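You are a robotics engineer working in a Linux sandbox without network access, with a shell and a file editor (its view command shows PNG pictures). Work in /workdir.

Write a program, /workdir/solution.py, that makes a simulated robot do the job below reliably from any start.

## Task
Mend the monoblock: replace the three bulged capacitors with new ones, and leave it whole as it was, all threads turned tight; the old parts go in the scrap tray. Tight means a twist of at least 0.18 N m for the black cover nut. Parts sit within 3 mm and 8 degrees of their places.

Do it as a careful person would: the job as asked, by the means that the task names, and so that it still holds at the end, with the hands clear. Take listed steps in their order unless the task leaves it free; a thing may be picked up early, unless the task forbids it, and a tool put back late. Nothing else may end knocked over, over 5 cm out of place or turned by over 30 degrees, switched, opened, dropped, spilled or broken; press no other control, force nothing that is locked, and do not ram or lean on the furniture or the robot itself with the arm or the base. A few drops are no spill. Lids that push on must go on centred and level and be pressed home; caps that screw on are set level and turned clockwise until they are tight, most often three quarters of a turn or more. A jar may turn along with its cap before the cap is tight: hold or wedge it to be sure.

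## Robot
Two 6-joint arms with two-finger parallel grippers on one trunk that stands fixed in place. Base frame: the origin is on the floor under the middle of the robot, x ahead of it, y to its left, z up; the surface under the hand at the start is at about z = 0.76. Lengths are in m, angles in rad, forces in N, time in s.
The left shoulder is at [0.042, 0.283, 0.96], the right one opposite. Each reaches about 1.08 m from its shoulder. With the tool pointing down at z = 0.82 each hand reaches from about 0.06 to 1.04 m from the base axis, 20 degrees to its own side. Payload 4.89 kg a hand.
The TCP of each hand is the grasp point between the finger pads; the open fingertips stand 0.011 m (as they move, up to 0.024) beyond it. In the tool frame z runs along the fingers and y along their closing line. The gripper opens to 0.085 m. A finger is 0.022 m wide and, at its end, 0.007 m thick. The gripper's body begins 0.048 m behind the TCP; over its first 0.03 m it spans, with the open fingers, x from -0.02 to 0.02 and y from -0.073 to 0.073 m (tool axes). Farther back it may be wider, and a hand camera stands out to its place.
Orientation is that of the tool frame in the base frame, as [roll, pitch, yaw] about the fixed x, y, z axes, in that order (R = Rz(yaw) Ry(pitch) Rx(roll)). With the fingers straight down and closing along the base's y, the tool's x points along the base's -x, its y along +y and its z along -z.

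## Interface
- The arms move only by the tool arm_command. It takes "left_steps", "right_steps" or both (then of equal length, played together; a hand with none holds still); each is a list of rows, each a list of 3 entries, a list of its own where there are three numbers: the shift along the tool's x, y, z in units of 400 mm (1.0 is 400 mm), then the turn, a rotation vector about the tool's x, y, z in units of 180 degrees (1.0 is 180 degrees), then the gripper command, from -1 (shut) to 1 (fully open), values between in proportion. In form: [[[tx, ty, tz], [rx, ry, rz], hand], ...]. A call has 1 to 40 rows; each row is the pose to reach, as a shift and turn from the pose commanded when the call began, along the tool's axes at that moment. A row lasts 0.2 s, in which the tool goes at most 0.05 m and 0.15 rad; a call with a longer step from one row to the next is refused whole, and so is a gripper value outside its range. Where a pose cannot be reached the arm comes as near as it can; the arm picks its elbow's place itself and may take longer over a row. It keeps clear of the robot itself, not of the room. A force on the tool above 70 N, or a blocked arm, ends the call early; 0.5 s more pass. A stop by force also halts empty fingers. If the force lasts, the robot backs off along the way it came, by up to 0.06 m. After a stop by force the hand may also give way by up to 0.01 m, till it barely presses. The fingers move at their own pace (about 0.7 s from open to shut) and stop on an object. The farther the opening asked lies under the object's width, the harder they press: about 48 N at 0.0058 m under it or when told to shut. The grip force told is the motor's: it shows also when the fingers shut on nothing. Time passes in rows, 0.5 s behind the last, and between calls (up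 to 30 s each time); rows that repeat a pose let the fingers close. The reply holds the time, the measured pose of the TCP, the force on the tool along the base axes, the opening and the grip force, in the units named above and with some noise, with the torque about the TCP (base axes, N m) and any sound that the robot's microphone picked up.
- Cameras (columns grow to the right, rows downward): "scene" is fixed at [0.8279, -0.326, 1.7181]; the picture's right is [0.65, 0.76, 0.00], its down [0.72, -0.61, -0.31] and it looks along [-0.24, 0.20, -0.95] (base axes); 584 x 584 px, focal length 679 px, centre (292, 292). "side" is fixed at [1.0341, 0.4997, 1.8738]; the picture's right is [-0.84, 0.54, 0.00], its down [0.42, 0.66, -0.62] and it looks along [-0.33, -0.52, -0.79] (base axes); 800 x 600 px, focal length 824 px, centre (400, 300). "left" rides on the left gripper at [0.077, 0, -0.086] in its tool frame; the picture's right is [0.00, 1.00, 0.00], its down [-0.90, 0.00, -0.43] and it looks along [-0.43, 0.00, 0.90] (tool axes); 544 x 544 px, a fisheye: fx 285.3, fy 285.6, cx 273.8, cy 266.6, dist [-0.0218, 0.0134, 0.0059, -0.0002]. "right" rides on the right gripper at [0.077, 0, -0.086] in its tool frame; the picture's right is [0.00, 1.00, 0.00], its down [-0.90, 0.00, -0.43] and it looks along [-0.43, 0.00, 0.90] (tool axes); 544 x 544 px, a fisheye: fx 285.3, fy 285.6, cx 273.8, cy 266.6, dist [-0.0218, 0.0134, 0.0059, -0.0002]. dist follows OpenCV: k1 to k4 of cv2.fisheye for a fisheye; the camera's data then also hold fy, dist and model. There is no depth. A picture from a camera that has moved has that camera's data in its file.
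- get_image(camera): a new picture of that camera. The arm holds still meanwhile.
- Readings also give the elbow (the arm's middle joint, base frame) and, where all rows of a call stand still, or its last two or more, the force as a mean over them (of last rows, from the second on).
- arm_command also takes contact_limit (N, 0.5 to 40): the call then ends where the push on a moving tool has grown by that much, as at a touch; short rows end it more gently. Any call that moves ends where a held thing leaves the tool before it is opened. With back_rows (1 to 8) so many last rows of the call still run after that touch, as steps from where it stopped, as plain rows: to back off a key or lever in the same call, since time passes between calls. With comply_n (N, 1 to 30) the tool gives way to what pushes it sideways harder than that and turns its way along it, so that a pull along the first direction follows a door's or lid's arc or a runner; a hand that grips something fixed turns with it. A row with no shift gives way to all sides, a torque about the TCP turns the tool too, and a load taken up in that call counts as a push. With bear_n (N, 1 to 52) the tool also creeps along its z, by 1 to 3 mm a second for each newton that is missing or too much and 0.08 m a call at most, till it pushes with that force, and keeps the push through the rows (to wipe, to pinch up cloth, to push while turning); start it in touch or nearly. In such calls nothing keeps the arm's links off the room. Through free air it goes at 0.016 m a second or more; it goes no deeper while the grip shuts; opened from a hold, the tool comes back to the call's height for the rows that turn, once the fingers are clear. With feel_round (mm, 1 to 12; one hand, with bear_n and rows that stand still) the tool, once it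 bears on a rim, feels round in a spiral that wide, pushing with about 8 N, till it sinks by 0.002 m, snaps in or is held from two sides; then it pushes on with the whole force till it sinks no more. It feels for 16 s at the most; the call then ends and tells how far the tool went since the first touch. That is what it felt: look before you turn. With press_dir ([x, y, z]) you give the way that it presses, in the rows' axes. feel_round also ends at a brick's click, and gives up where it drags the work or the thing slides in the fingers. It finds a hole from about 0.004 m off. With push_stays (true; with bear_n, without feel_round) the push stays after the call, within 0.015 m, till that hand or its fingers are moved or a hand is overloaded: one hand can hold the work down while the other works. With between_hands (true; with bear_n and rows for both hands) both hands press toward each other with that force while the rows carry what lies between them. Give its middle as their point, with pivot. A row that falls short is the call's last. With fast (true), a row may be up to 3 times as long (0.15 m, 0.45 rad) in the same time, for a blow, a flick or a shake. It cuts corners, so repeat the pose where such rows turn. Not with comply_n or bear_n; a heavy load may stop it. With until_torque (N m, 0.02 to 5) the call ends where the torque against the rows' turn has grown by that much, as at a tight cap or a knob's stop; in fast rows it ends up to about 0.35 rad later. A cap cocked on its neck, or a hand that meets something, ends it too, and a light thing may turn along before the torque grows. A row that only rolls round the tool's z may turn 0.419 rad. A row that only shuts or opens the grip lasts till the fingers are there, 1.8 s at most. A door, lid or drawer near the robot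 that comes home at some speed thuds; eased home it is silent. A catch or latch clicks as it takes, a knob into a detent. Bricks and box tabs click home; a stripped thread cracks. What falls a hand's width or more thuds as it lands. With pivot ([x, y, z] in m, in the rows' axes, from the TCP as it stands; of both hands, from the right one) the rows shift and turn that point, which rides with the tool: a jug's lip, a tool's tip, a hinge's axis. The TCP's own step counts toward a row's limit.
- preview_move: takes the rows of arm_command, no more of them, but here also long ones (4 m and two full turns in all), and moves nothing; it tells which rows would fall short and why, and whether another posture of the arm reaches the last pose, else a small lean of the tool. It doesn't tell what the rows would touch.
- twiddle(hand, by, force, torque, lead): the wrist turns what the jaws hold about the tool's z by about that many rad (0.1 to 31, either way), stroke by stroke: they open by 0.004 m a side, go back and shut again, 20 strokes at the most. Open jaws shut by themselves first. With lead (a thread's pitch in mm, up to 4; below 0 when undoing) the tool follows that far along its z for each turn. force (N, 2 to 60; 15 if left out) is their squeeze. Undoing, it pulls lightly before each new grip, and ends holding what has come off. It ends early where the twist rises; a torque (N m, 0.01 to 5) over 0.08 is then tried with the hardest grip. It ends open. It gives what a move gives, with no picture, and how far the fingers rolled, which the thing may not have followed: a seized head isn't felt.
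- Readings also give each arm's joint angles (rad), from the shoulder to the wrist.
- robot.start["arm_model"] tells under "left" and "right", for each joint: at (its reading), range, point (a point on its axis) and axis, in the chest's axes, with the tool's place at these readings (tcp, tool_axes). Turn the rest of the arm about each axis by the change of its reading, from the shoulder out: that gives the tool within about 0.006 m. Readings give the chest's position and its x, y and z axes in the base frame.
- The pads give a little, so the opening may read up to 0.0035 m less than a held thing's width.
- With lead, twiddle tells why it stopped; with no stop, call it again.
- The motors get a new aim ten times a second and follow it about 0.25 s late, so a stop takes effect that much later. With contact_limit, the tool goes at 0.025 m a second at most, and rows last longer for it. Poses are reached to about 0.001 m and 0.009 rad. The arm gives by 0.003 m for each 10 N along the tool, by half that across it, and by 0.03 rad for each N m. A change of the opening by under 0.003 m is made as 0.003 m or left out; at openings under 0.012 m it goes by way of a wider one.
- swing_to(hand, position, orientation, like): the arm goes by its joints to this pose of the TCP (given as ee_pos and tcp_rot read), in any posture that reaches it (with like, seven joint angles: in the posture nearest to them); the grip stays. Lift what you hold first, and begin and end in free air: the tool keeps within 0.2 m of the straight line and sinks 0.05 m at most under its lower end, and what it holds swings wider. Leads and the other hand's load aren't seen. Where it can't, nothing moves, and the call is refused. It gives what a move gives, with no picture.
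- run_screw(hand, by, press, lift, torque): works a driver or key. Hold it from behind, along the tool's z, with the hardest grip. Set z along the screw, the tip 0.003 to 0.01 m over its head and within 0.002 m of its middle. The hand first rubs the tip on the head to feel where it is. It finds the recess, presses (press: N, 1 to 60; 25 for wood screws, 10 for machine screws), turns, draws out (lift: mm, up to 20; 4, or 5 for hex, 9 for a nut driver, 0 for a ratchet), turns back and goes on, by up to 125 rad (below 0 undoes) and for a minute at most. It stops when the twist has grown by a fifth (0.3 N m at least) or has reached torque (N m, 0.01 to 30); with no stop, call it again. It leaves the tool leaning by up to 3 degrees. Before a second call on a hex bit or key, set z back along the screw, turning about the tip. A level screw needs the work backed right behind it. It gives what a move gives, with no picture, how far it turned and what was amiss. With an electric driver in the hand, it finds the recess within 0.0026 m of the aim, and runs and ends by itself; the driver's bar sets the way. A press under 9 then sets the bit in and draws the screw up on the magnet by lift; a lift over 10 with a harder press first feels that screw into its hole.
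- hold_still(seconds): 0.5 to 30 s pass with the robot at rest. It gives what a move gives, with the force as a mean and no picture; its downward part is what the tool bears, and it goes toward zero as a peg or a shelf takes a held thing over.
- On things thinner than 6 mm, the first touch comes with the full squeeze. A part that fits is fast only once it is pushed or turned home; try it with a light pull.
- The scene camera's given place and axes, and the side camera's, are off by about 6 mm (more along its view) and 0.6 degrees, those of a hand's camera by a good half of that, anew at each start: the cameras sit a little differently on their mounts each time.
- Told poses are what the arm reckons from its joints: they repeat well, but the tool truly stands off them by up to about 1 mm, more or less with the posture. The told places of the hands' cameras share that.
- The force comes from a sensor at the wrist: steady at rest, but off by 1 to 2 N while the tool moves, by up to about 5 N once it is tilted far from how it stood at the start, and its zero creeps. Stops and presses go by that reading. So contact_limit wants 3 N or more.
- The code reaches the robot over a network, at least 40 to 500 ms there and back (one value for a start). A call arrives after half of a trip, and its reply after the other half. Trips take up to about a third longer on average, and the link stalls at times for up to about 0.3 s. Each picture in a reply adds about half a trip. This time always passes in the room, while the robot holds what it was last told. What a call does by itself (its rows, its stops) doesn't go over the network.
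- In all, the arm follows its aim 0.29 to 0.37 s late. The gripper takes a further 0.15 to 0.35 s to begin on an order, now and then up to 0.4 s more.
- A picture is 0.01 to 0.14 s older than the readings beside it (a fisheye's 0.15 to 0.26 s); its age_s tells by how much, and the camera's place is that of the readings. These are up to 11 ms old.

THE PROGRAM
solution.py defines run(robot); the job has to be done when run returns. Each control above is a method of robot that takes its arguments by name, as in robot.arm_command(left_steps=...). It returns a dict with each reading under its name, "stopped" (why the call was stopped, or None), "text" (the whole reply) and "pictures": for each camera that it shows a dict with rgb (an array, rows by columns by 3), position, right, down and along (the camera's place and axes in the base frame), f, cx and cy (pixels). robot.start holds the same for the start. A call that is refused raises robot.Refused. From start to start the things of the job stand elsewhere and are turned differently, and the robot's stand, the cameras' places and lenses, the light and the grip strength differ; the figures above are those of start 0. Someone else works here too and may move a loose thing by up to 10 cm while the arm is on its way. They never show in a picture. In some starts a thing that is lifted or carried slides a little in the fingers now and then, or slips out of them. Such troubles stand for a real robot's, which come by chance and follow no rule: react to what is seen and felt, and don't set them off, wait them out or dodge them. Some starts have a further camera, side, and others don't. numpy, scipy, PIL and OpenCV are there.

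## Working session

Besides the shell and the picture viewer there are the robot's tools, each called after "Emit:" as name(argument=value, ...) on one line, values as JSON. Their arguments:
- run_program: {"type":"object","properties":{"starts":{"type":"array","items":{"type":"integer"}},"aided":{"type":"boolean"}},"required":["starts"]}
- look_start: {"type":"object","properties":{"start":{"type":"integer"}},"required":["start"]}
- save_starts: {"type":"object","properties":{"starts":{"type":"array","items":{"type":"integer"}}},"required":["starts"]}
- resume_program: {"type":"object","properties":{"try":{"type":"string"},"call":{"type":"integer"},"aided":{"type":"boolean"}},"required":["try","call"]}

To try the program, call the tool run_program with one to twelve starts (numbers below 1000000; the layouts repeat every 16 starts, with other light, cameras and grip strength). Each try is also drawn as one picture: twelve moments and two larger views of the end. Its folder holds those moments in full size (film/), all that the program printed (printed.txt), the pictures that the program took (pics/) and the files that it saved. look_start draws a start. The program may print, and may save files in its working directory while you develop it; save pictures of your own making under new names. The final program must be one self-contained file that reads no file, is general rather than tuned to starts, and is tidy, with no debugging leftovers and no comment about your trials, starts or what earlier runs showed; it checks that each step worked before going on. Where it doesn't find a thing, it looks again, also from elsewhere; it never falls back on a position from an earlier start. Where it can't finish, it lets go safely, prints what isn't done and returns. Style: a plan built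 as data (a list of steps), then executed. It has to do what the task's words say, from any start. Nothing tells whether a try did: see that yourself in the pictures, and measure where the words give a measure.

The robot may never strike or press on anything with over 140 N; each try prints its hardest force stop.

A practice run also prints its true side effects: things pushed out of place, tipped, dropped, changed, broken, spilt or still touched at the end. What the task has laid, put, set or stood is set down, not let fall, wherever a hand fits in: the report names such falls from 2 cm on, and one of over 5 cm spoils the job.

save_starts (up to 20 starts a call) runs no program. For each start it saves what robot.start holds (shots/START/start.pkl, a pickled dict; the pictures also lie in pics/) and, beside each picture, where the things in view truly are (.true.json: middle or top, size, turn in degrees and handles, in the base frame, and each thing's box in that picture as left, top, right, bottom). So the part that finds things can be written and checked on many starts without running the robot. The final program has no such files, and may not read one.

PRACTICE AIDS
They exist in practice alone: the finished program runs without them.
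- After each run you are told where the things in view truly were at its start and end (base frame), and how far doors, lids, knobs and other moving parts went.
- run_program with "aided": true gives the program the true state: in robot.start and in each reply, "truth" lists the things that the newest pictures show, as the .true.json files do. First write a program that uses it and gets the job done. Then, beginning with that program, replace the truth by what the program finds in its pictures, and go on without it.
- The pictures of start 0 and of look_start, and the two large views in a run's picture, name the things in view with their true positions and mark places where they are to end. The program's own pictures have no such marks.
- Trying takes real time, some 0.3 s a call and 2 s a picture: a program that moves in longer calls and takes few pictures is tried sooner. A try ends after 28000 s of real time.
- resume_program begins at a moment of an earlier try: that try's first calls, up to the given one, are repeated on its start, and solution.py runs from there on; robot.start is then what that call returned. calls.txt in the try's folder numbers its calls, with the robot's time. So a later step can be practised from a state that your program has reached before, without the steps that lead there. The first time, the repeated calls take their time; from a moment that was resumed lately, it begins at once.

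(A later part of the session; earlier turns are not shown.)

```bash
cd /workdir; cat dev/d_space.py dev/e_things.py
```

```text
# ---------------------------------------------------------------- room to move

def block(frame, half_x, half_y, top, x=0.0, y=0.0, rounding=0.0):
    """An upright solid on the bench, given in a frame: place, heading, half sizes, corner radius, top."""
    place = carry(frame, (x, y, top))
    return vec(place[:2], yaw_of(frame), half_x, half_y, rounding, place[2])


def outline_distance(solid, points):
    x, y, yaw, half_x, half_y, rounding, _ = solid
    dx, dy = points[..., 0] - x, points[..., 1] - y
    u = np.abs(dx * np.cos(yaw) + dy * np.sin(yaw)) - half_x + rounding
    v = np.abs(dy * np.cos(yaw) - dx * np.sin(yaw)) - half_y + rounding
    return corner_distance(u, v) - rounding


def corner_distance(u, v):
    return np.hypot(np.maximum(u, 0), np.maximum(v, 0)) + np.minimum(np.maximum(u, v), 0)


class Room:
    """What stands on the bench: the known things, and outlines of the clutter behind them at a few heights."""

    FAR = 0.03

    def __init__(self, bench, things):
        self.bench, self.things = bench, things
        self.chart, self.clutter, self.bare = None, [], []

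    def solids(self, skip=()):
        return [solid for thing in self.things if thing.frame is not None and thing not in skip for solid in thing.solids()]

    def floor(self, point, skip=()):
        """The height of the highest broad surface under a point."""
        return max([self.bench] + [s[6] for s in self.solids(skip) if min(s[3:5]) > 0.014 and outline_distance(s, point) < 0])

    def in_sight(self, view, point, skip=()):
        line = np.linspace(point + UP * 0.008, view.eye, 30)[1:]
        hidden = any(((outline_distance(s, line) < 0) & (line[:, 2] < s[6])).any() for s in self.solids(skip) if min(s[3:5]) > 0.03)
        return bool(view.sample(view.usable, point[None])[0]) and not hidden

    def map(self, views, board, caps):
        """Whatever is neither wood nor board is clutter, up to where some view sees past it."""
        self.chart = chart = Chart(board.frame[:3, 3] + [0.06, 0, 0], (0.28, 0.62), 0.002)
        cells = chart.plane(0)
        off_board = outline_distance(board.solids()[0], cells)
        behind = (off_board > 0.002) & (cells[..., 0] > board.frame[0, 3] - 0.1)
        off_caps = np.min([outline_distance(cap.solids()[0], cells) for cap in caps] + [np.ones(chart.shape)], 0)

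        def distance(mask):
            return (ndimage.distance_transform_edt(~mask) - ndimage.distance_transform_edt(mask) - 0.5 + mask) * chart.cell

        def covered(colours, height):
            shown, seen = chart.votes(views, colours, self.bench + height)
            return shown < np.minimum(1.2, 0.45 * seen + 0.01)

        def without_specks(mask):
            patches = ndimage.label(ndimage.binary_opening(mask, np.ones((2, 2))))[0]
            return (patches > 0) & (np.bincount(patches.ravel())[patches] > 60)

        self.clutter = [(self.bench + top, distance(without_specks(covered(["wood", "teal"], section) & behind & (off_caps > spare))))
                        for section, top, spare in ((0.009, 0.018, 0.002), (0.027, 0.033, 0.014), (0.045, 0.05, 0.02))]
        beside = (off_board > 0) & (np.abs(cells[..., 0] - board.frame[0, 3]) < 0.115)
        self.bare = [(self.bench + height, distance(ndimage.binary_opening(covered(colours, height) | ~area, np.ones((3, 3)))))
                     for colours, height, area in ((["teal", "white"], BOARD_HEIGHT, off_board < 0), (["wood"], 0, beside))]

    def gaps(self, points, radii, skip=()):
        """How far each ball is from the nearest thing, up to FAR."""
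        flat, radii = points.reshape(-1, 3), np.broadcast_to(radii, points.shape[:-1]).reshape(-1)
        low = flat[:, 2] - radii
        gap = np.minimum(low - self.bench, self.FAR)
        for solid in self.solids(skip):
            k = np.flatnonzero(low < solid[6] + self.FAR)
            k = k[np.abs(flat[k, :2] - solid[:2]).max(1) < np.hypot(*solid[3:5]) + radii[k] + self.FAR]
            gap[k] = np.minimum(gap[k], corner_distance(outline_distance(solid, flat[k]), flat[k, 2] - solid[6]) - radii[k])
        for top, distance in self.clutter:
            k = np.flatnonzero(low < top + self.FAR)
            gap[k] = np.minimum(gap[k], corner_distance(self.chart.read(distance, flat[k]), flat[k, 2] - top) - radii[k])
        return gap.reshape(points.shape[:-1])

    def clearance(self, tools, balls, skip=()):
        """The least gap of a set of balls at each tool pose."""
        return self.gaps(carry(np.asarray(tools), balls[:, :3]), balls[:, 3], skip).min(-1)

    def arm_clearance(self, chain, tools):
        joints = chain.links(chain.joints(tools)[0])[1]
        return self.gaps(joints, 0.07).min(-1)

    def leeway(self, hand, tools, opening, skip=(), lift=0.03):
        """The least gap of the gripper at each pose and on the way in; -1 where the arm cannot work there."""
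        tools = np.asarray(tools).reshape(-1, 4, 4)
        way = np.stack([backed(tools, by) for by in (0, 0.012, 0.026, HOVER)] + [pose(UP * lift) @ tools])
        good = hand.chain.joints(way)[1].min(0) > 0.002
        good[good] = self.arm_clearance(hand.chain, tools[good]) > 0.004
        balls = np.vstack([finger_balls(opening), body_balls(opening) + [0, 0, 0, 0.003]])
        gap = np.full(len(tools), -1.0)
        gap[good] = self.clearance(way[:3, good], balls, skip).min(0)
        return gap

    def free_spots(self, rim, turns, margin):
        """Frames on bare ground at which a thing with that rim has a margin to everything else."""
        outline = np.unique(np.vstack([rim * [share, share, 0] for share in (1, 0.66, 0.33, 0)]).round(4), axis=0)
        spots = []
        for level, bare in self.bare:
            places = self.chart.place(np.argwhere(bare[::5, ::5] > np.abs(outline).max(0)[:2].min() + 0.006) * 5, level)
            frames = spread([flat_pose(0, 0, 0, turn) for turn in turns], places)
            frames = frames[self.chart.read(bare, carry(frames, outline)).min(1, initial=1) > 0.006]
            for solid in self.solids():
                if solid[6] > level + 0.003:
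                    frames = frames[outline_distance(solid, carry(frames, outline)).min(1, initial=1) > margin]
            spots.append(frames)
        return np.concatenate(spots)


def tip_depth(opening):
    """How far the fingertips stand beyond the TCP."""
    return np.sqrt(0.0575 ** 2 - (opening / 2 - 0.0057) ** 2) - 0.0335


def finger_balls(opening):
    half, tip = opening / 2, tip_depth(opening)
    one = np.vstack([grid(np.linspace(-0.01, 0.01, 5), [half + 0.001, half + 0.006], [tip - 0.001], [0.001]),
                     grid([-0.0075, 0, 0.0075], [half + 0.0035], tip - np.arange(0.006, 0.037, 0.0075), [0.0035]),
                     grid([-0.004, 0.004], [half + 0.007], tip - vec(0.015, 0.024, 0.033), [0.005])])
    return np.vstack([one, one * [1, -1, 1, 1]])


def body_balls(opening):
    half, tip = opening / 2, tip_depth(opening)
    knuckle, heel = vec(half + 0.005, tip - 0.043), vec(half + 0.022, tip - 0.05)
    outer = vec(min(0.056 + 0.33 * half, 0.062), -0.064 - 0.58 * half)
    links = [(0.007, (knuckle + heel) / 2)] + [(0.007, p) for p in np.linspace(heel, outer, 5)]
    links += [(0.012, p) for p in np.linspace(knuckle, (0.0127, -0.083), 4)]
    one = np.array([(side * x, y, z, 0.0075) for x, (y, z) in links for side in (-1, 1)])
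    rim = heading(np.arange(12) * np.pi / 6) * 0.03 - UP * 0.113
    camera = carry(pose((0.0825, 0, -0.101), spin([0, -0.445, 0])), grid(*[[-0.007, 0.007]] * 3))
    return np.vstack([one, one * [1, -1, 1, 1],
                      grid([0], [-0.022, 0, 0.022], [-0.07, -0.09], [0.02]),
                      np.c_[rim, np.full(12, 0.009)], grid([0], [0], [-0.14, -0.17, -0.2], [0.041]),
                      grid([-0.049, -0.035], [-0.011, 0.011], [-0.092, -0.104, -0.116], [0.0075]),
                      np.c_[camera, np.full(8, 0.008)], [(0.048, 0, -0.12, 0.008), (0.063, 0, -0.113, 0.008)]])


def tool_balls(opening):
    return np.vstack([finger_balls(opening), body_balls(opening)])


def arm_balls(hand, tool, opening):
    """Balls in the base frame around a gripper and its wrist."""
    balls = tool_balls(opening)[::2] + [0, 0, 0, 0.003]
    joints = hand.chain.links(hand.chain.joints(tool)[0])[1]
    return np.vstack([np.c_[carry(tool, balls[:, :3]), balls[:, 3]], np.c_[joints, np.full(4, 0.06)]])


def ball_gap(a, b):
    return (cdist(a[:, :3], b[:, :3]) - a[:, 3:] - b[:, 3]).min()


def route(room, hand, goal, other_arm, margin=0.014):
    """The lowest clear way to a pose: up, across, down. Near its ends it may be as tight as they are."""
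    chain, start, balls = hand.chain, hand.aim, hand.balls()
    ends = np.array([start[:3, 3], goal[:3, 3]])
    tight = np.minimum(room.clearance([start, goal], balls) - 0.001, margin)
    for level in ends[:, 2].min() + np.arange(0, 0.24, 0.012):
        a, b = (shifted(t, UP * max(0, level - t[2, 3])) for t in (start, goal))
        path, legs = [start], []
        for leg, poses in enumerate((straight(start, a, 0.03), chain.swing(a, b), straight(b, goal, 0.03))):
            for t in poses:
                t = goal if np.allclose(t, goal) else chain.within_reach(t, 0.003)
                path += straight(path[-1], t, 0.048, 0.147) if not np.allclose(t, path[-1], atol=1e-5) else []
            path += path[-1:] if len(path) > len(legs) + 1 else []
            legs += [leg] * (len(path) - len(legs) - 1)
        if not legs:
            return [goal]
        tools, legs = map(np.array, zip(*[(t, leg) for a, b, leg in zip(path, path[1:], legs) for t in straight(a, b, 0.008, 0.05)]))
        across = (np.maximum(tight, 0) + 0.005 + 0.3 * cdist(tools[:, :2, 3], ends[:, :2])).min(1).clip(None, margin)
        if ((chain.joints(tools)[1] > 0).all() and (room.arm_clearance(chain, tools) > 0).all()
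                and (room.clearance(tools, balls) >= np.choose(legs, [tight[0], across, tight[1]])).all()
                and all(ball_gap(arm_balls(hand, t, hand.opening), other_arm) > 0.004 for t in path[1:])):
            return path[1:]
    raise Trouble("there is no clear way for the arm")


# ---------------------------------------------------------------- things

def post(radius, top, x=0.0, y=0.0):
    return radius, radius, top, x, y, radius


def walls(half_x, half_y, top, thick):
    return ([(thick / 2, half_y, top, side * (half_x - thick / 2)) for side in (-1, 1)]
            + [(half_x, thick / 2, top, 0.0, side * (half_y - thick / 2)) for side in (-1, 1)])


STUDS, PEGS, SOCKETS, ROW = (-0.083, 0.083), (-0.068, 0.068), (0.042, 0.0, -0.042), 0.022
CIRCUIT, LID, STUD_TOP, FOAM_TOP = 0.022, 0.076, 0.083, 0.013


class Thing:
    """A thing that stands flat; its frame is at its foot. The first of its looks is what it is sought by."""

    name, looks, shape = "", [], []
    width = grip_height = clear_height = 0.0
    least_match = GOOD_MATCH

    def __init__(self, seat=None):
        self.frame, self.seat, self.mounted, self.misses = None, seat, seat is not None, 0

    def solids(self):
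        return [block(self.frame, *solid) for solid in self.shape]

    def balls(self):
        half_x, half_y, top = self.shape[0][:3]
        size = half_x - 0.002 if self.looks[0].radius else (half_x - 0.002, half_y - 0.002)
        rim = Prism("", size, 0, count=max(12, int((half_x + half_y) / 0.003))).points
        return np.vstack([np.c_[rim + UP * z, np.full(len(rim), 0.002)] for z in np.linspace(0.002, top, int(top / 0.02) + 2)])

    def middle(self):
        return carry(self.frame, UP * self.looks[0].high)

    def held_looks(self):
        return self.looks

    def drop(self, frame):
        self.frame, self.mounted = flat_pose(*frame[:3, 3], yaw_of(frame)), False

    def refit(self, views, frame, width=0.006):
        return fit(views, self.looks, frame, (0.01, 0.01, 0.001, 0, 0, 0.1), width)

    def search(self, views, room, centre, reach, count=3):
        """Where the pictures show such a thing: frames and matches."""
        levels = {round(z, 4) for z in (room.bench, room.bench + BOARD_HEIGHT, centre[2], room.floor(centre, [self]))}
        return [self.refit(views, seed, 0.01) for level in levels
                for seed in candidates(views, self.looks[0], level, centre, reach, count)]

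    def find(self, views, room, centre=None, reach=0.13, outside=()):
        """Updates its frame from the pictures; tells whether they show it, outside the things named."""
        known = self.frame
        found = self.search(views, room, known[:3, 3] if centre is None else centre, reach)
        if known is not None:
            frame, match = self.refit(views, known)
            found.append((frame, 1.15 * match))
        rivals = [solid for other in room.things if other is not self and other.frame is not None
                  and (other in outside or other.looks[0].colour == self.looks[0].colour) for solid in other.solids()[:1]]
        found = [(frame, match) for frame, match in found
                 if match > self.least_match and all(outline_distance(rival, frame[:3, 3]) > 0.002 for rival in rivals)]
        if found:
            self.frame = self.steadied(max(found, key=lambda one: one[1])[0], known)
        return bool(found)

    def steadied(self, frame, known):
        """The frame turned by halves to the way the thing was known to face."""
        facing = 0.0 if known is None else yaw_of(known)
        return flat_pose(*frame[:3, 3], facing + wrap(yaw_of(frame) - facing, np.pi))

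    def span(self, grasp):
        return self.width

    def grasp(self, yaw, tilt):
        """A tool pose in its frame that takes it from above."""
        return backed(pose(UP * (self.grip_height + 0.006 * abs(tilt)), fingers_down(yaw, tilt)), tip_depth(self.width))

    def grasps(self):
        """The ways to take it, and what each costs."""
        ways = grid((QUARTER, -QUARTER), (0, 0.1, -0.1, 0.2, -0.2))
        return np.array([self.grasp(yaw, tilt) for yaw, tilt in ways]), 3 * np.abs(ways[:, 1])


class Board(Thing):
    name = "job board"
    looks = [Prism("teal", (0.115, 0.37), 0, BOARD_HEIGHT, count=160)]
    shape = [(0.115, 0.37, BOARD_HEIGHT)]


class Foam(Thing):
    name = "foam strip"

    def __init__(self, half_length):
        super().__init__()
        self.looks = [Prism("pink", (0.015, half_length), 0, FOAM_TOP), Prism("pink", (0.0015, half_length), FOAM_TOP, hole=True)]
        self.shape = [(0.015, half_length, FOAM_TOP)]
        self.slots = grid([0], np.linspace(0.018 - half_length, half_length - 0.018, int(half_length / 0.01)), [FOAM_TOP])

    def berths(self):
        """Frames of a capacitor that stands with its pins in the slot."""
        return self.frame @ spread([Cap.upright(QUARTER), Cap.upright(-QUARTER)], self.slots)


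class Tray(Thing):
    name = "scrap tray"
    looks = [Prism("yellow", (0.0745, 0.0475), 0, 0.025, count=80)]
    shape = [(0.075, 0.0475, 0.004)] + walls(0.075, 0.0475, 0.025, 0.004)
    floor = grid(np.arange(-0.066, 0.067, 0.002), np.arange(-0.038, 0.039, 0.002), [0.004])

    def contents(self, views):
        """The points of its floor, 2 mm apart, that something lies on."""
        points = carry(self.frame, self.floor + UP * Cap.RADIUS)
        seen = np.array([view.sample(view.usable, points) for view in views])
        yellow = np.array([view.sample(shade(view, "yellow"), points) > 0.25 for view in views])
        return self.floor[seen.any(0) & ~(yellow & (seen > 0)).any(0)]


class Chassis(Thing):
    name = "chassis"
    looks = ([Prism("green", (0.06, 0.095), 0.03, count=80, sides=(0, 2)), Prism("black", (0.06, 0.1), 0.03, count=100, sides=(1, 3))]
             + [Prism("green", 0.017, CIRCUIT + 0.0006, x=ROW, y=y, hole=True, count=14) for y in SOCKETS])
    shape = ([(0.065, 0.1, CIRCUIT), (0.065, 0.108, 0.018), (0.0135, 0.046, 0.038, -0.038, -0.042), (0.0135, 0.026, 0.026, -0.039, 0.045)]
             + walls(0.065, 0.1, 0.03, 0.004) + [post(0.0045, STUD_TOP, y=y) for y in STUDS] + [post(0.004, 0.062, ROW, y) for y in PEGS])

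    def socket(self, views, y):
        """A capacitor's seat in an empty socket, with x toward the socket's white half."""
        ways = heading(np.arange(36) * np.pi / 18)
        points = carry(self.frame, np.vstack([ways * r for r in (0.009, 0.012, 0.015)]) + (ROW, y, CIRCUIT))
        green = np.max([view.sample(shade(view, "green"), points) * view.sample(view.usable, points) for view in views], 0)
        mark = -np.clip(green, 0, 0.6).reshape(3, -1).mean(0) @ ways / len(ways)
        if np.linalg.norm(mark) < 0.06:
            raise Trouble("the white mark of a socket is not to be seen")
        return cap_frame((ROW, y, CIRCUIT + Cap.HALF), -UP, heading(bearing(mark) - wrap(bearing(mark), QUARTER)))

    def rests(self, y):
        """Tool poses in which shut fingers bear on the bare strip beside a socket, and the lever that each gives."""
        ways = grid((-0.002, -0.011, -0.02), np.arange(-0.048, 0.09, 0.012), np.arange(12) * np.pi / 6, (-0.35, -0.5, -0.65, 0.45, 0.65))
        edges = grid((-1, 1), (-1, 1)) * (0.065, 0.1)
        levers = ((0.4 * np.abs(edges) + np.abs(ways[:, None, :2] - edges)) / np.abs(edges - (ROW, y))).min((1, 2))
        tools = [pose((x, y, CIRCUIT), fingers_down(yaw, tilt)) @ pose((0.011 * np.sign(tilt), 0, -tip_depth(0))) for x, y, yaw, tilt in ways]
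        return self.frame @ np.array(tools)[levers > 0.72], levers[levers > 0.72]


class Cover(Thing):
    name = "cover"
    looks = [Prism("red", (0.065, 0.1), 0, 0.046, count=80)]
    shape = [(0.065, 0.1, 0.046), (0.006, 0.04, 0.066)] + [(0.013, 0.095, 0.051, x) for x in (-0.051, 0.051)]
    width, grip_height, clear_height = 0.012, 0.051, 0.053


class Bar(Thing):
    name = "hold-down bar"
    looks = [Prism("white", (0.009, 0.076), 0, 0.005, count=80)]
    shape = [(0.009, 0.076, 0.005), (0.004, 0.035, 0.017)]
    width, grip_height, clear_height = 0.008, 0.0072, 0.008


class Nut(Thing):
    name = "cover nut"
    looks = [Prism("black", 0.012, 0.0048, 0.014)]
    shape = [post(0.012, 0.014)]
    width, grip_height, clear_height = 0.024, 0.004, 0.007
    least_match = 0.6

    def grasps(self, tilts=(0.0,)):
        ways = grid(np.arange(12) * np.pi / 6, tilts)
        return np.array([self.grasp(yaw, tilt) for yaw, tilt in ways]), np.abs(ways[:, 1])


def cap_frame(place, pins, across=-UP):
    """A capacitor's frame: z along its pins, x as near as can be to across."""
    y = np.cross(pins, across)
    y = unit(y if np.linalg.norm(y) > 0.1 else np.cross(pins, [1, 0, 0]))
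    return pose(place, np.stack([np.cross(y, pins), y, pins], 1))


def cap_grasp(azimuth, lean, side, along, depth):
    """A tool pose in a capacitor's frame that closes across it; at lean 0 the fingers point the way of the pins."""
    out = heading(azimuth)
    z, x = UP * np.cos(lean) + out * np.sin(lean), side * (out * np.cos(lean) - UP * np.sin(lean))
    return pose(UP * along + z * (depth - tip_depth(Cap.width)), np.stack([x, np.cross(z, x), z], 1))


class Cap(Thing):
    """A capacitor. Its frame is in the middle of its can, with z along the pins and x toward the stripe."""

    RADIUS, HALF, PINS = 0.0125, 0.015, 0.007
    width, clear_height = 2 * RADIUS, PINS

    def __init__(self, colour, seat=None):
        super().__init__(seat)
        self.name = "new capacitor" if colour == "blue" else "bulged capacitor"
        self.looks = [Prism(colour, self.RADIUS, -self.HALF, self.HALF, count=32)]
        self.face = Prism(colour, 0.0085, -self.HALF, hole=True, count=24)
        self.tries = 0

    @classmethod
    def upright(cls, yaw):
        """Its frame where the can stands on the origin."""
        return cap_frame(UP * cls.HALF, -UP, heading(yaw))

    @classmethod
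    def lying(cls, yaw, hold):
        """Its frame where it lies on the origin, rolled so that the hand that holds it is above it."""
        return cap_frame(UP * cls.RADIUS, heading(yaw)) @ flat_pose(0, 0, 0, -bearing(hold[2, :3]))

    @property
    def standing(self):
        return self.frame[2, 2] < -0.9

    def solids(self):
        upright = abs(self.frame[2, 2])
        flat = np.sqrt(max(0.0, 1 - upright ** 2))
        frame = flat_pose(*self.frame[:3, 3], float(bearing(self.frame[:3, 2])))
        top = self.HALF * upright + self.RADIUS * flat + self.PINS * max(0.0, self.frame[2, 2])
        return [block(frame, self.HALF * flat + self.RADIUS * upright, self.RADIUS, top, rounding=self.RADIUS * upright)]

    def balls(self):
        rim = heading(np.arange(10) * np.pi / 5) * (self.RADIUS - 0.003)
        points = np.vstack([rim + UP * z for z in (-0.012, 0, 0.012)] + [UP * (self.HALF + self.PINS - 0.003)])
        return np.c_[points, np.full(len(points), 0.003)]

    def middle(self):
        return self.frame[:3, 3]

    def held_looks(self):
        return self.looks + [self.face]

    def drop(self, frame):
        self.frame, self.mounted = frame, False

    def refit(self, views, frame, width=0.006):
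        return fit(views, self.looks, frame, (0.005, 0.005, 0.005, 0.3, 0.3, 0), width)

    def search(self, views, room, centre, reach, count=3):
        blob, found, tried = Prism(self.looks[0].colour, 0.0135, 0), [], []
        for seed in [s for rise in (0.016, 0.036) for s in candidates(views, blob, room.bench + rise, centre, reach, count)]:
            near = [view for view in views if room.in_sight(view, seed[:3, 3])]
            near = sorted(near, key=lambda view: np.linalg.norm(view.eye - seed[:3, 3]))[:5]
            place = fit(near, self.looks, seed, (0.01, 0.01, 0.015, 0, 0, 0), 0.012)[0][:3, 3]
            if len(near) > 1 and 0 < place[2] - room.bench < 0.08 and all(np.linalg.norm(place - p) > 0.008 for p in tried):
                tried.append(place)
                ways = [UP] + list(heading(np.arange(4) * np.pi / 4))
                found.append(max((self.refit(near, cap_frame(place, way)) for way in ways), key=lambda one: one[1]))
        found.sort(key=lambda one: -one[1])
        return [one for k, one in enumerate(found) if all(apart(one[0], better) > 0.018 for better, _ in found[:k])]

    def steadied(self, frame, known):
        return frame

    def side_grasps(self, leans, sides, alongs, depths):
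        """Ways to take it across the can, from no flatter than the gripper allows, and what each costs."""
        ways = grid(np.arange(24) * np.pi / 12, leans, sides, alongs, depths)
        grasps = np.array([cap_grasp(*way) for way in ways])
        tools = self.frame @ grasps
        cant, steep = np.abs(tools[:, 2, 1]), -tools[:, 2, 2]
        costs = 1.5 * cant + 0.3 * (1 - steep) + 15 * np.abs(ways[:, 3] - alongs[0]) + 250 * np.abs(ways[:, 4] - depths[0])
        good = (cant < 0.52) & (steep > 0.6)
        return grasps[good], costs[good]

    def top_grasps(self):
        return self.side_grasps((0, 0.06, 0.12, 0.2), (1, -1), (0.007,), (0,))

    def slanted_grasps(self):
        """Ways to take it so that it can be stood on its pins."""
        return self.side_grasps((0.91, 0.82), (1,), (0, -0.002), (0.005, 0.004))

    def end_grasps(self):
        """Ways to take it by its two ends, above the pins."""
        ways = grid(np.arange(-4, 5) * 0.13, (1, -1), (0, 0.005, -0.005), (0, 0.1, -0.1))
        frames = [pose(axes=np.stack([side * np.cross(UP, heading(turn)), side * UP, heading(turn)], 1))
                  @ pose((offset, 0, -0.0068), spin([cant, 0, 0])) @ pose(-UP * tip_depth(2 * self.HALF)) for turn, side, offset, cant in ways]
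        return np.array(frames), 0.7 + np.abs(ways) @ (1, 0, 40, 5)

    def grasps(self):
        """Ways to take it so that it can be laid on its side."""
        grasps, costs = self.side_grasps(QUARTER + np.arange(-4, 5) * 0.2, (1, -1), (0, 0.005, -0.005), (0.006, 0.0035, 0.0015))
        if abs(self.frame[2, 2]) > 0.3:
            return grasps, costs
        return tuple(np.concatenate(both) for both in zip((grasps, costs), self.end_grasps()))

    def span(self, grasp):
        return 2 * self.HALF if abs(grasp[2, 1]) > 0.7 else self.width

    def read_ends(self, views, room):
        """Points its frame along the pins: the other end has a bare metal disc. Levels it where it lies or stands."""
        place, pins = self.frame[:3, 3], self.frame[:3, 2]
        views = [view for view in views if room.in_sight(view, place)]
        if abs(pins[2]) < 0.2 or abs(pins[2]) > 0.99:
            pins = unit(pins * [1, 1, 0]) if abs(pins[2]) < 0.2 else UP
            slack = (0.002, 0.002, 0.002, 0, 0, 0.1 * (pins[2] == 0))
            self.frame = fit(views, self.looks, cap_frame(place, pins), slack, 0.002, np.eye(3))[0]
        ring, evidence = heading(np.arange(24) * np.pi / 12), 0.0
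        for view in views:
            eye = carry(inverse(self.frame), view.eye)
            end = UP * np.sign(eye[2]) * self.HALF
            points, square = carry(self.frame, np.vstack([ring * 0.0107, ring * 0.005]) + end), abs(unit(eye - end)[2])
            if square > 0.25 and view.sample(view.usable, points).all():
                outer, inner = np.median(view.sample(shade(view, self.looks[0].colour), points).reshape(2, -1), 1)
                evidence -= np.sign(eye[2]) * square * np.clip(outer, 0, 1) * (0.6 - inner / max(outer, 0.1))
        self.frame = cap_frame(self.frame[:3, 3], self.frame[:3, 2] * (1 if evidence >= 0 else -1))

    def read_stripe(self, views, frame):
        """The frame turned so that its x points at the white mark on the top, or None if that doesn't show."""
        angles = np.radians(np.arange(360))
        points = carry(frame, np.vstack([heading(angles) * r for r in (0.0098, 0.0105, 0.0112)]) - UP * self.HALF)
        total, weight = np.zeros(360), np.zeros(360)
        for view in views:
            square = -unit(carry(inverse(frame), view.eye))[2]
            blue = view.sample(shade(view, "blue"), points).reshape(3, -1).mean(0)
            if square > 0.3 and np.median(blue) > 0.25:
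                seen = square * view.sample(view.usable, points).reshape(3, -1).min(0)
                total, weight = total + seen * np.clip(1 - blue / np.median(blue), -0.2, 1), weight + seen
        pale, offset = total / (weight + 0.05), np.abs(wrap(angles))
        kernel = (offset < 0.45) / np.mean(offset < 0.45) - ((offset > 0.6) & (offset < 1.0)) / np.mean((offset > 0.6) & (offset < 1.0))
        score = np.array([pale @ np.roll(kernel, k) for k in range(360)]) / 360
        if score.max() < 0.4:
            return None
        offset = wrap(angles - angles[np.argmax(score)])
        mark = np.clip(2 * pale - 0.5, 0, 1) * (np.abs(offset) < 0.8)
        return frame @ flat_pose(0, 0, 0, angles[np.argmax(score)] + mark @ offset / mark.sum())
```

```bash
cd /workdir; cat dev/f_skills.py; cat dev/h_run.py
```

```text
# ---------------------------------------------------------------- handling

class Worker:
    """Both arms at the bench: going, looking, picking up and setting down."""

    def __init__(self, robot, things):
        self.link = Link(robot)
        self.hands = self.right, self.left = Hand(self.link, "right"), Hand(self.link, "left")
        self.room = Room(0.76, things)
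        self.dice = np.random.default_rng(0)

    def other(self, hand):
        return self.left if hand is self.right else self.right

    def nearest(self, point):
        return min(self.hands, key=lambda hand: np.linalg.norm(point - hand.chain.base))

    def park(self, hand):
        place = pose((0.5, np.sign(hand.chain.base[1]) * 0.45, self.room.bench + 0.29), fingers_down())
        if apart(hand.aim, place) > 0.02:
            self.go(hand, place, alone=False)

    def go(self, hand, goal, alone=True):
        other = self.other(hand)
        if alone:
            self.park(other)
        if np.linalg.norm(hand.aim[:3, 3] - hand.now[:3, 3]) > 0.002 and abs(hand.push) < 3:
            hand.aim = pose(hand.now[:3, 3], hand.aim[:3, :3])
        if stopped := hand.play(route(self.room, hand, goal, arm_balls(other, other.now, other.width))):
            raise Trouble(f"the {hand.side} arm was stopped on its way: {stopped}")

    # ---- looking

    def circle(self, hand, point, rise):
        """Pictures of a point from three sides."""
        if not hand.held:
            hand.opening = 0.085
        above = pose(point + UP * rise, fingers_down(hand.facing(point)))
        for _ in range(30):
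            above = hand.chain.within_reach(above, 0.006)
            tools = [swivelled(above, above[:3, 3], turn) for turn in np.linspace(-2, 2, 11)]
            if self.room.clearance(tools, hand.balls()).min() > 0.012:
                break
            above = shifted(above, UP * 0.008)
        if abs(wrap(yaw_of(hand.aim) - yaw_of(tools[0]))) > abs(wrap(yaw_of(hand.aim) - yaw_of(tools[-1]))):
            tools.reverse()
        self.go(hand, tools[0])
        views = [hand.look()]
        for part in (tools[1:6], tools[6:]):
            hand.play(part + part[-1:])
            views.append(hand.look())
        for view in views if hand.held else []:
            view.hide_load(hand.load_balls())
        return views

    def locate(self, hand, thing, spot=None, rise=0.05, outside=()):
        """Finds a thing from close by, above a spot of it; from higher up if it is not where it was."""
        higher = 0.0
        for _ in range(6):
            known = thing.frame
            views = self.circle(hand, thing.middle() if spot is None else carry(known, spot), rise + higher)
            if not thing.find(views, self.room, reach=0.13 + higher, outside=outside):
                higher += 0.07
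            elif higher or apart(known, thing.frame) > 0.02:
                higher = 0.0
            else:
                return views
            if higher > 0.15:
                break
        raise Trouble(f"the {thing.name} is not to be seen")

    def sight(self, thing, view):
        """The thing's frame as one picture shows it; None if it is not where it is known to be."""
        frame, match = fit([view], thing.looks, thing.frame, (0.005, 0.005, 0.0001, 0, 0, 0.05), 0.006, np.eye(3))
        return frame if match > 0.6 * GOOD_MATCH and apart(frame, thing.frame) < 0.003 else None

    def check_hold(self, hand):
        """Measures how the held thing sits in the fingers. Returns the picture."""
        view, slack = hand.look(), (0.003, 0.0002, 0.0015, 0.003, 0.04, 0.003)
        frame, match = fit([view], hand.held.held_looks(), view.tool @ hand.hold, slack, 0.006, view.tool[:3, :3])
        if match > GOOD_MATCH:
            hand.hold = inverse(view.tool) @ frame
        return view

    # ---- picking up

    def choose(self, hands, thing, grasps, costs, sequel=None, least=0.0005):
        """The cheapest clear way to take a thing, for which the sequel finds a way on: hand, grasp, opening."""
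        options = []
        spans = np.array([thing.span(grasp) for grasp in grasps])
        for rank, hand in enumerate(hands):
            for span in np.unique(spans):
                for play, cost in ((0.013, 0.0), (0.005, 0.25)):
                    k = np.flatnonzero(spans == span)
                    tools = thing.frame @ grasps[k]
                    gaps = self.room.leeway(hand, tools, span + play, [thing], thing.clear_height + 0.016)
                    prices = (costs[k] + cost + 0.5 * rank + 120 * np.maximum(0.004 - gaps, 0)
                              + 0.03 * np.abs(hand.chain.joints(tools)[0][:, 5]) + (0.1 + 0.5 * thing.misses) * self.dice.random(len(k)))
                    options += [(price, hand, grasps[i], span + play) for price, i, gap in zip(prices, k, gaps) if gap > least]
        for _, hand, grasp, opening in sorted(options, key=lambda option: option[0])[:60]:
            if sequel is None or sequel(hand, grasp):
                return hand, grasp, opening
        return None

    def hover(self, hand, thing, grasp, opening):
        """Goes before a thing and makes sure that it is still there."""
        hand.opening = opening
        self.go(hand, backed(thing.frame @ grasp, HOVER))
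        view = hand.look()
        if all(self.sight(part, view) is None for part in self.room.things if part is thing or part.mounted and thing.mounted):
            raise Trouble(f"the {thing.name} is no longer where it was")

    def take_hold(self, hand, thing, grasp):
        """From hovering: goes in, gently, and shuts the fingers on the thing."""
        target, span = thing.frame @ grasp, thing.span(grasp)
        tips = UP * tip_depth(span)
        thing.misses += 1
        hand.settle(backed(target, HOVER), tips, 0.0012)
        blocked = hand.shift(target[:3, 2] * (HOVER - 0.022), 0.01, contact_limit=5)
        if not blocked:
            hand.settle(backed(target, 0.022), tips, 0.0006)
            blocked = hand.feel(target[:3, 2] * 0.022, 0.003)
        if blocked:
            if (target[:3, 3] - hand.now[:3, 3]) @ target[:3, 2] > 0.0025:
                raise Trouble(f"something is in the fingers' way to the {thing.name}")
            hand.shift(UP * 0.001)
        hand.unladen = hand.push
        if not hand.pinch(span):
            raise Trouble(f"the fingers did not close on the {thing.name}")
        hand.hold, thing.misses = inverse(grasp), 0
        hand.hold[[0, 2], 3] = (inverse(hand.now) @ thing.frame)[[0, 2], 3]

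    def lift(self, hand, thing, by, limit=15, step=0.004):
        """Lifts what the fingers grip; lets it back if it does not come free."""
        start, was = hand.aim, (thing.frame, thing.mounted)
        hand.held, hand.held_width, thing.frame, thing.mounted = thing, hand.width, None, False
        stopped = hand.shift(UP * by, step, contact_limit=limit)
        if stopped and not hand.heard("pop") or hand.push < hand.unladen - 8:
            hand.held, (thing.frame, thing.mounted) = None, was
            hand.slide(start, step, contact_limit=limit)
            raise Trouble(f"the {thing.name} does not come free")

    def pick(self, thing, hand, grasp, opening):
        self.hover(hand, thing, grasp, opening)
        self.take_hold(hand, thing, grasp)
        self.lift(hand, thing, thing.clear_height + 0.012)

    # ---- setting down

    def berths(self, hand, hold, opening, frames, costs, sequel=None):
        """Those of the frames at which the hand can set down a thing that it holds so, the cheapest first."""
        joints, spare = hand.chain.joints(frames @ inverse(hold))
        order = np.argsort(costs + 0.02 * np.abs(joints[:, 5] - hand.chain.joints(hand.aim)[0][5]))
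        frames = frames[order[spare[order] > 0.004]]
        for batch in np.array_split(frames[:2000], min(len(frames) // 100 + 1, 20)):
            gaps = self.room.leeway(hand, pose(UP * 0.004) @ batch @ inverse(hold), opening)
            yield from (frame for frame in batch[gaps > 0.004] if sequel is None or sequel(frame))

    def bring(self, hand, frame, above):
        """Carries the held thing to above a frame. Returns a picture of what is around it."""
        self.go(hand, hand.chain.within_reach(shifted(frame @ inverse(hand.hold), UP * above), 0.002))
        view = self.check_hold(hand)
        view.hide_load(hand.load_balls())
        return view

    def lower(self, hand, frame, clear=0.0):
        """Lowers the held thing to a frame till it bears. Returns how far above the frame that was."""
        near = shifted(frame @ inverse(hand.hold), UP * (clear + 0.005))
        hand.slide(shifted(near, (hand.aim[:3, 3] - near[:3, 3]) * [0, 0, 1]))
        hand.unladen = hand.push
        if not hand.slide(near, 0.005, contact_limit=5):
            hand.settle(near, hand.hold[:3, 3])
            hand.feel(-UP * (clear + 0.013), 0.0015, 3.0)
        return hand.load_above(frame)

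    def release(self, hand, frame):
        """Opens the fingers and draws them back."""
        thing, hand.held = hand.held, None
        thing.frame = frame
        hand.relax()
        hand.grip(hand.width + 0.012)
        hand.slide(hand.chain.within_reach(backed(hand.aim, HOVER), 0.002), 0.014)

    def set_down(self, hand, frames, costs, sequel=None, base=None, clear=0.0):
        """Sets the held thing down at one of the frames, which may lie on a base. Tells whether one would do."""
        tried = []
        for frame in self.berths(hand, hand.hold, hand.width + 0.016, frames, costs, sequel):
            if len(tried) < 4 and all(apart(frame, other) > 0.015 for other in tried):
                tried.append(frame)
                view = self.bring(hand, frame, clear + 0.02)
                if base and (seen := self.sight(base, view)) is not None:
                    frame = seen @ inverse(base.frame) @ frame
                elif base:
                    known = base.frame
                    self.locate(hand, base)
                    if apart(known, base.frame) > 0.002:
                        raise Trouble(f"the {base.name} is no longer where it was")
                    self.bring(hand, frame, clear + 0.02)
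                if abs(self.lower(hand, frame, clear)) < 0.004:
                    self.release(hand, frame)
                    return True
                hand.shift(UP * 0.015)
        return False


def plan(job):
    """The job as a list of steps: what each does, and the call that does it."""
    return [
        ("find the monoblock", job.glance),
        ("look the bench over", job.survey),
        *[("unscrew a cover nut", job.unscrew, nut) for nut in job.nuts],
        ("lift off the cover", job.take_off, job.cover),
        ("lift off the hold-down bar", job.take_off, job.bar),
        *[("pull a bulged capacitor and scrap it", job.scrap, cap) for cap in job.bulged],
        *[("fit a new capacitor", job.fit_new, y) for y in SOCKETS],
        ("put the hold-down bar back", job.put_back, job.bar),
        ("put the cover back", job.put_back, job.cover),
        *[("screw a cover nut tight", job.screw_on, nut) for nut in job.nuts[::-1]],
        ("take the hands clear", job.withdraw),
    ]


def attempt(name, action, *things):
    """Tells whether the action worked, and prints why if it did not."""
    try:
        action(*things)
        return True
    except Trouble as trouble:
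        print(f"{name}: {trouble}")
        return False


def carry_out(job, name, action, *things):
    """Tries a step a few times, letting go in between. Tells whether it worked."""
    for _ in range(6):
        if attempt(name, action, *things):
            return True
        if not any(attempt("let go", job.let_go) for _ in range(3)):
            attempt("let go", job.set_down_anywhere)
    return False


def run(robot):
    job = Job(robot)
    steps = plan(job)
    while steps and carry_out(job, *steps[0]):
        steps.pop(0)
    if steps:
        attempt("take the hands clear", job.withdraw)
        print("Not done:", "; ".join(name for name, *_ in steps))
    else:
        print("The monoblock is mended.")
```

```bash
cd /workdir; sed -n 1,270p dev/g_job.py
```

```text
# ---------------------------------------------------------------- the job

SURVEY = [(-0.14, 0.27, 0.27, 0.0, 0.0), (-0.19, 0.13, 0.22, 0.1, -0.5), (-0.12, 0.03, 0.27, 0.8, 0.1),
          (-0.03, 0.27, 0.22, 1.4, -0.45), (0.0, 0.12, 0.29, 1.7, 0.45), (0.11, 0.04, 0.26, 2.8, 0.5),
          (0.10, 0.24, 0.25, 2.7, 0.1), (-0.02, 0.42, 0.25, 2.0, -0.1)]
LEAD = 0.001 / (2 * np.pi)
TIGHT = 0.27


class Job(Worker):
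    def __init__(self, robot):
        self.board, self.tray, self.foams = Board(), Tray(), [Foam(0.065), Foam(0.03)]
        self.chassis, self.cover, self.bar = Chassis(pose()), Cover(pose(UP * 0.03)), Bar(pose((ROW, 0, 0.054)))
        self.nuts = [Nut(pose((0, y, LID))) for y in STUDS]
        self.bulged = [Cap("brown", shifted(Cap.upright(QUARTER), (ROW, y, CIRCUIT))) for y in SOCKETS]
        self.spares, self.views = [], []
        super().__init__(robot, [self.board, self.tray, self.chassis, self.cover, self.bar] + self.foams + self.nuts + self.bulged)

    @property
    def loose(self):
        return [cap for cap in self.spares if not cap.mounted and cap.frame is not None]

    @property
    def fitter(self):
        """The hand that works on the capacitors."""
        return self.nearest(self.foams[0].middle())

    # ---- finding things

    def follow(self, body):
        """Puts all that is mounted where this part of the monoblock says."""
        base = body.frame @ inverse(body.seat)
        for thing in self.room.things:
            if thing.mounted:
                thing.frame = base @ thing.seat

    def find_monoblock(self, hand, spot, rise=0.05):
        """Finds it from above a spot of the chassis."""
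        body = self.cover if self.cover.mounted else self.chassis
        views = self.locate(hand, body, carry(inverse(body.seat), spot), rise)
        self.follow(body)
        return views

    def glance(self):
        """A first, rough place of the monoblock, from the fixed cameras."""
        names = [name for name in ("scene", "side") if name in self.link.robot.start["pictures"]]
        views = [View(self.link.call("get_image", camera=name)["pictures"][name]) for name in names]
        views += [hand.look() for hand in self.hands]
        seeds = candidates(views, self.cover.looks[0], self.room.bench + 0.042, (0.75, 0), (0.3, 0.45), 1)
        if not seeds:
            self.withdraw()
            raise Trouble("the monoblock is not to be seen")
        self.cover.frame = self.cover.steadied(seeds[0], None)
        self.follow(self.cover)

    def survey(self):
        """Pictures from all round with both hands: they calibrate the cameras and show where everything is."""
        room, sets, middle = self.room, [], self.chassis.frame @ pose(self.dice.normal(0, 0.005, 3))
        for hand in (self.left, self.right):
            side, views = np.sign(hand.chain.base[1]), []
            hand.opening = 0.085
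            for x, y, z, yaw, tilt in SURVEY:
                axes = fingers_down(-side * yaw, tilt)
                tool = pose(carry(middle, (x, side * y, z)) - axes @ hand.camera[:3, 3], axes)
                self.go(hand, hand.chain.within_reach(tool, 0.01))
                views.append(hand.look())
            sets.append((hand, views, *calibrate(views, room.bench + 0.005)))
        room.bench, self.views = np.mean([level for *_, level in sets]), []
        for hand, views, mount, level in sets:
            hand.mount = shifted(mount, unit(np.mean([view.told[2, :3] for view in views], 0)) * (room.bench - level))
            for view in views:
                view.frame = view.told @ hand.mount
            self.views += views
        middle = self.chassis.frame[:3, 3] * [1, 1, 0] + UP * room.bench
        wanted = [(self.cover, 0.042, 0.15), (self.board, 0, 0.2)] + [(thing, 0, (0.25, 0.5)) for thing in [self.tray] + self.foams]
        for thing in room.things:
            thing.frame = None
        for thing, height, reach in wanted:
            if not thing.find(self.views, room, middle + UP * height, reach):
                self.glance()
                raise Trouble(f"the {thing.name} is not to be seen")
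        self.follow(self.cover)
        self.note_spares(self.views)
        if len(self.loose) < len(SOCKETS):
            self.hunt()

    def hunt(self):
        """Looks for the new capacitors from close by."""
        views = []
        for place in carry(self.board.frame, grid((0.15, -0.03), (0.24, 0.08, -0.08, -0.24), [0.03])):
            views += self.circle(self.nearest(place), place, 0.12)
        self.note_spares(views)

    def note_spares(self, views):
        """Lists the loose new capacitors anew, and maps the clutter around them."""
        room, fitted = self.room, [cap for cap in self.spares if cap.mounted]
        room.things[:] = [thing for thing in room.things if thing not in self.spares]
        self.spares = fitted[:]
        for frame, match in Cap("blue").search(views, room, self.board.frame[:3, 3] + [0.06, 0, 0], (0.22, 0.5), 12):
            if match > GOOD_MATCH + 0.05 and all(apart(frame, cap.frame) > 0.015 for cap in fitted):
                self.spares.append(Cap("blue"))
                self.spares[-1].frame = frame
                self.spares[-1].read_ends(views, room)
        room.things += self.spares
        room.map(self.views, self.board, self.loose)

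    # ---- the cover, the bar and other loose parts

    def crowding(self, frames, rim, wish):
        """What it costs that a thing with that rim, at each of the frames, lies near the work."""
        costs = 0.3 * (frames[:, 2, 3] < self.room.bench + BOARD_HEIGHT / 2)
        for other in self.loose + self.foams + [self.chassis, self.tray]:
            gap = outline_distance(other.solids()[0], carry(frames, rim)).min(1)
            costs += 4 * np.maximum(wish * (0.4 if other in (self.chassis, self.tray) else 1) - gap, 0)
        return costs

    def put_aside(self, hand, taker=None):
        """Sets the held part down on bare ground, out of the way; within the taker's reach if one is named."""
        thing, now = hand.held, hand.now @ hand.hold
        rim, home = thing.balls()[:, :3], now[:3, 3].copy()
        turns = np.arange(4) * QUARTER if thing in self.nuts else yaw_of(now) + vec(0, QUARTER, -QUARTER)
        frames = self.room.free_spots(rim, turns, 0.012)
        if thing is not self.cover:
            home[:2] = self.board.frame[0, 3] - 0.085, home[1] + 0.3 * (home[1] - self.chassis.frame[1, 3])
        costs = np.linalg.norm(frames[:, :3, 3] - home, axis=1) + self.crowding(frames, rim[::3], 0.16 if thing is self.cover else 0.06)
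        if taker:
            costs += 10 * np.maximum(np.linalg.norm((frames[:, :3, 3] - taker.chain.base)[:, :2], axis=1) - 0.87, 0)
        if not self.set_down(hand, frames, costs):
            raise Trouble(f"there is no free place for the {thing.name}")
        if self.sight(thing, hand.look()) is None:
            self.locate(hand, thing)

    def fetch(self, hand, thing, **how):
        """Finds a loose part and picks it up; the other hand brings it nearer if need be."""
        for _ in range(3):
            self.locate(hand if hand.reaches(thing.middle()) else self.nearest(thing.middle()), thing)
            if way := self.choose([hand], thing, *thing.grasps(**how)):
                return self.pick(thing, *way)
            if way := self.choose([self.other(hand)], thing, *thing.grasps()):
                self.pick(thing, *way)
                self.put_aside(way[0], hand)
        raise Trouble(f"the {thing.name} lies where the hands cannot take it")

    def hand_for(self, thing, frame):
        """The hand that can best work with a part at a frame."""
        grasps, costs = thing.grasps()
        for limit in np.unique(costs):
            for hand in (self.other(self.fitter), self.fitter):
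                if (hand.chain.joints(pose(UP * (thing.clear_height + 0.03)) @ frame @ grasps[costs <= limit])[1] > 0.004).any():
                    return hand
        raise Trouble(f"the {thing.name} is out of reach")

    def take_off(self, thing):
        """Lifts the cover or the bar off the monoblock."""
        hand = self.hand_for(thing, thing.frame)
        self.locate(hand, thing, rise=0.06)
        if thing.mounted:
            if thing is self.bar and carry(inverse(self.chassis.frame), thing.middle())[0] < 0:
                self.turn_about()
            self.follow(thing)
        if outline_distance(self.chassis.solids()[0], carry(thing.frame, thing.balls()[:, :3])).min() < 0.003:
            if not (way := self.choose([hand], thing, *thing.grasps())):
                raise Trouble(f"the {thing.name} cannot be gripped")
            self.pick(thing, *way)
            self.put_aside(hand)

    def turn_about(self):
        """The sockets have turned out to be on the chassis's other side."""
        half_turn = flat_pose(0, 0, 0, np.pi)
        self.bar.frame = self.bar.frame @ half_turn
        for thing in [self.cover] + self.nuts:
            thing.seat = half_turn @ thing.seat

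    def put_back(self, thing):
        """Sets the bar on its pegs or the cover on its studs."""
        hand = self.hand_for(thing, self.chassis.frame @ thing.seat)
        self.find_monoblock(hand, thing.seat[:3, 3] * [1, 1, 0] + UP * CIRCUIT, 0.1)
        self.fetch(hand, thing)
        seat = self.chassis.frame @ thing.seat
        for attempt in range(3):
            self.bring(hand, seat, thing.clear_height + 0.016)
            if self.lower(hand, seat, thing.clear_height) > 0.003 and attempt:
                hand.feel_round(10, 4)
            if hand.load_above(seat) < 0.003:
                self.release(hand, seat)
                thing.mounted = True
                return
            hand.shift(UP * (thing.clear_height + 0.016 - hand.load_above(seat)))
        raise Trouble(f"the {thing.name} does not go down into its place")

    # ---- nuts

    def nut_work(self, nut):
        """Who turns a nut on its stud, how far the tool leans for that, and half the angle of a stroke."""
        frame = self.chassis.frame @ nut.seat
        near = self.nearest(frame[:3, 3])
        for tilt, half in ((0.0, 2.8), (-0.1, 1.0), (-0.2, 1.0)):
            for hand in (near, self.other(near)):
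                tools = [self.nut_pose(hand, nut, frame, tilt, turn) for turn in np.linspace(-half, half, 15)]
                if (self.room.leeway(hand, tools, 0.034, [nut, self.cover, self.chassis]) > 0).all():
                    return hand, tilt, half
        raise Trouble("a cover nut is out of reach")

    def nut_pose(self, hand, nut, frame, tilt, turn):
        return flat_pose(*frame[:3, 3]) @ nut.grasp(hand.facing(frame[:3, 3]) + turn, tilt)

    def wind(self, hand, nut, angle, lead=LEAD, rest=0, **options):
        """Turns the tool about the nut's axis, following the thread. Returns why it stopped early, or None."""
        start, before = hand.aim, hand.now
        upright = start[2, 2] < -0.9995
        centre = carry(start, (0, 0, 0) if upright else hand.hold[:3, 3])
        turns = vec(np.linspace(0, angle, int(abs(angle) / (0.4 if upright else 0.14)) + 2)[1:], [angle] * rest)
        stopped = hand.play([shifted(swivelled(start, centre, turn), UP * lead * turn) for turn in turns], **options)
        if nut.frame is not None:
            nut.frame = shifted(nut.frame, UP * lead * (angle + wrap(yaw_of(hand.now) - yaw_of(before) - angle)))
        return stopped

    def regrip(self, hand, nut, angle):
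        """Turns the open fingers round the nut and grips again. Returns the twist that they read while free."""
        hand.grip(nut.width + 0.009)
        free = hand.twist
        self.wind(hand, nut, angle, 0.0)
        free, hand.unladen = (free + hand.twist) / 2, hand.push
        if not hand.pinch(nut.width):
            raise Trouble("the fingers have lost the cover nut")
        return free

    def grip_nut(self, nut, sense):
        """Takes hold of a nut on its stud, at the start of a stroke in that sense."""
        hand, tilt, half = self.nut_work(nut)
        views = self.find_monoblock(hand, carry(nut.seat, UP * 0.014), 0.04)
        frame, match = fit(views, nut.looks, nut.frame, (0.003, 0.003, 0.004, 0, 0, 0))
        if match < GOOD_MATCH:
            nut.mounted = False
            raise Trouble("a cover nut is not on its stud")
        nut.frame = frame
        grasp = inverse(frame) @ self.nut_pose(hand, nut, frame, tilt, -sense * half)
        self.hover(hand, nut, grasp, nut.width + 0.011)
        self.take_hold(hand, nut, grasp)
        return hand, half

    def unscrew(self, nut):
        if nut.mounted:
            hand, half = self.grip_nut(nut, 1)
            for _ in range(int(80 / (2 * half))):
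                if self.wind(hand, nut, 2 * half):
                    raise Trouble("a cover nut does not turn")
                if not hand.holds_fast():
                    self.lift(hand, nut, 0.012)
                    return self.put_aside(hand)
                self.regrip(hand, nut, -2 * half)
            raise Trouble("a cover nut does not come off")
        self.locate(self.nearest(nut.middle()), nut)
        if outline_distance(self.chassis.solids()[0], nut.middle()) < 0.02:
            self.fetch(hand := self.nut_work(nut)[0], nut)
            self.put_aside(hand)

    def start_thread(self, nut):
        """Sets a nut level on its stud and turns it till the thread has taken. Keeps hold of it."""
        hand, tilt, half = self.nut_work(nut)
        self.find_monoblock(hand, carry(nut.seat, UP * nut.clear_height), 0.045)
        self.fetch(hand, nut, tilts=(tilt,))
        for attempt in range(5):
            top = self.chassis.frame @ nut.seat @ pose(UP * nut.clear_height)
            yaw = yaw_of(self.nut_pose(hand, nut, top, tilt, half) @ hand.hold)
            top = flat_pose(*top[:3, 3] + vec(self.dice.normal(0, 0.0004 * attempt, 2), 0), yaw)
            if self.sight(self.cover, self.bring(hand, top, 0.025)) is None:
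                self.find_monoblock(hand, carry(nut.seat, UP * nut.clear_height), 0.06)
```

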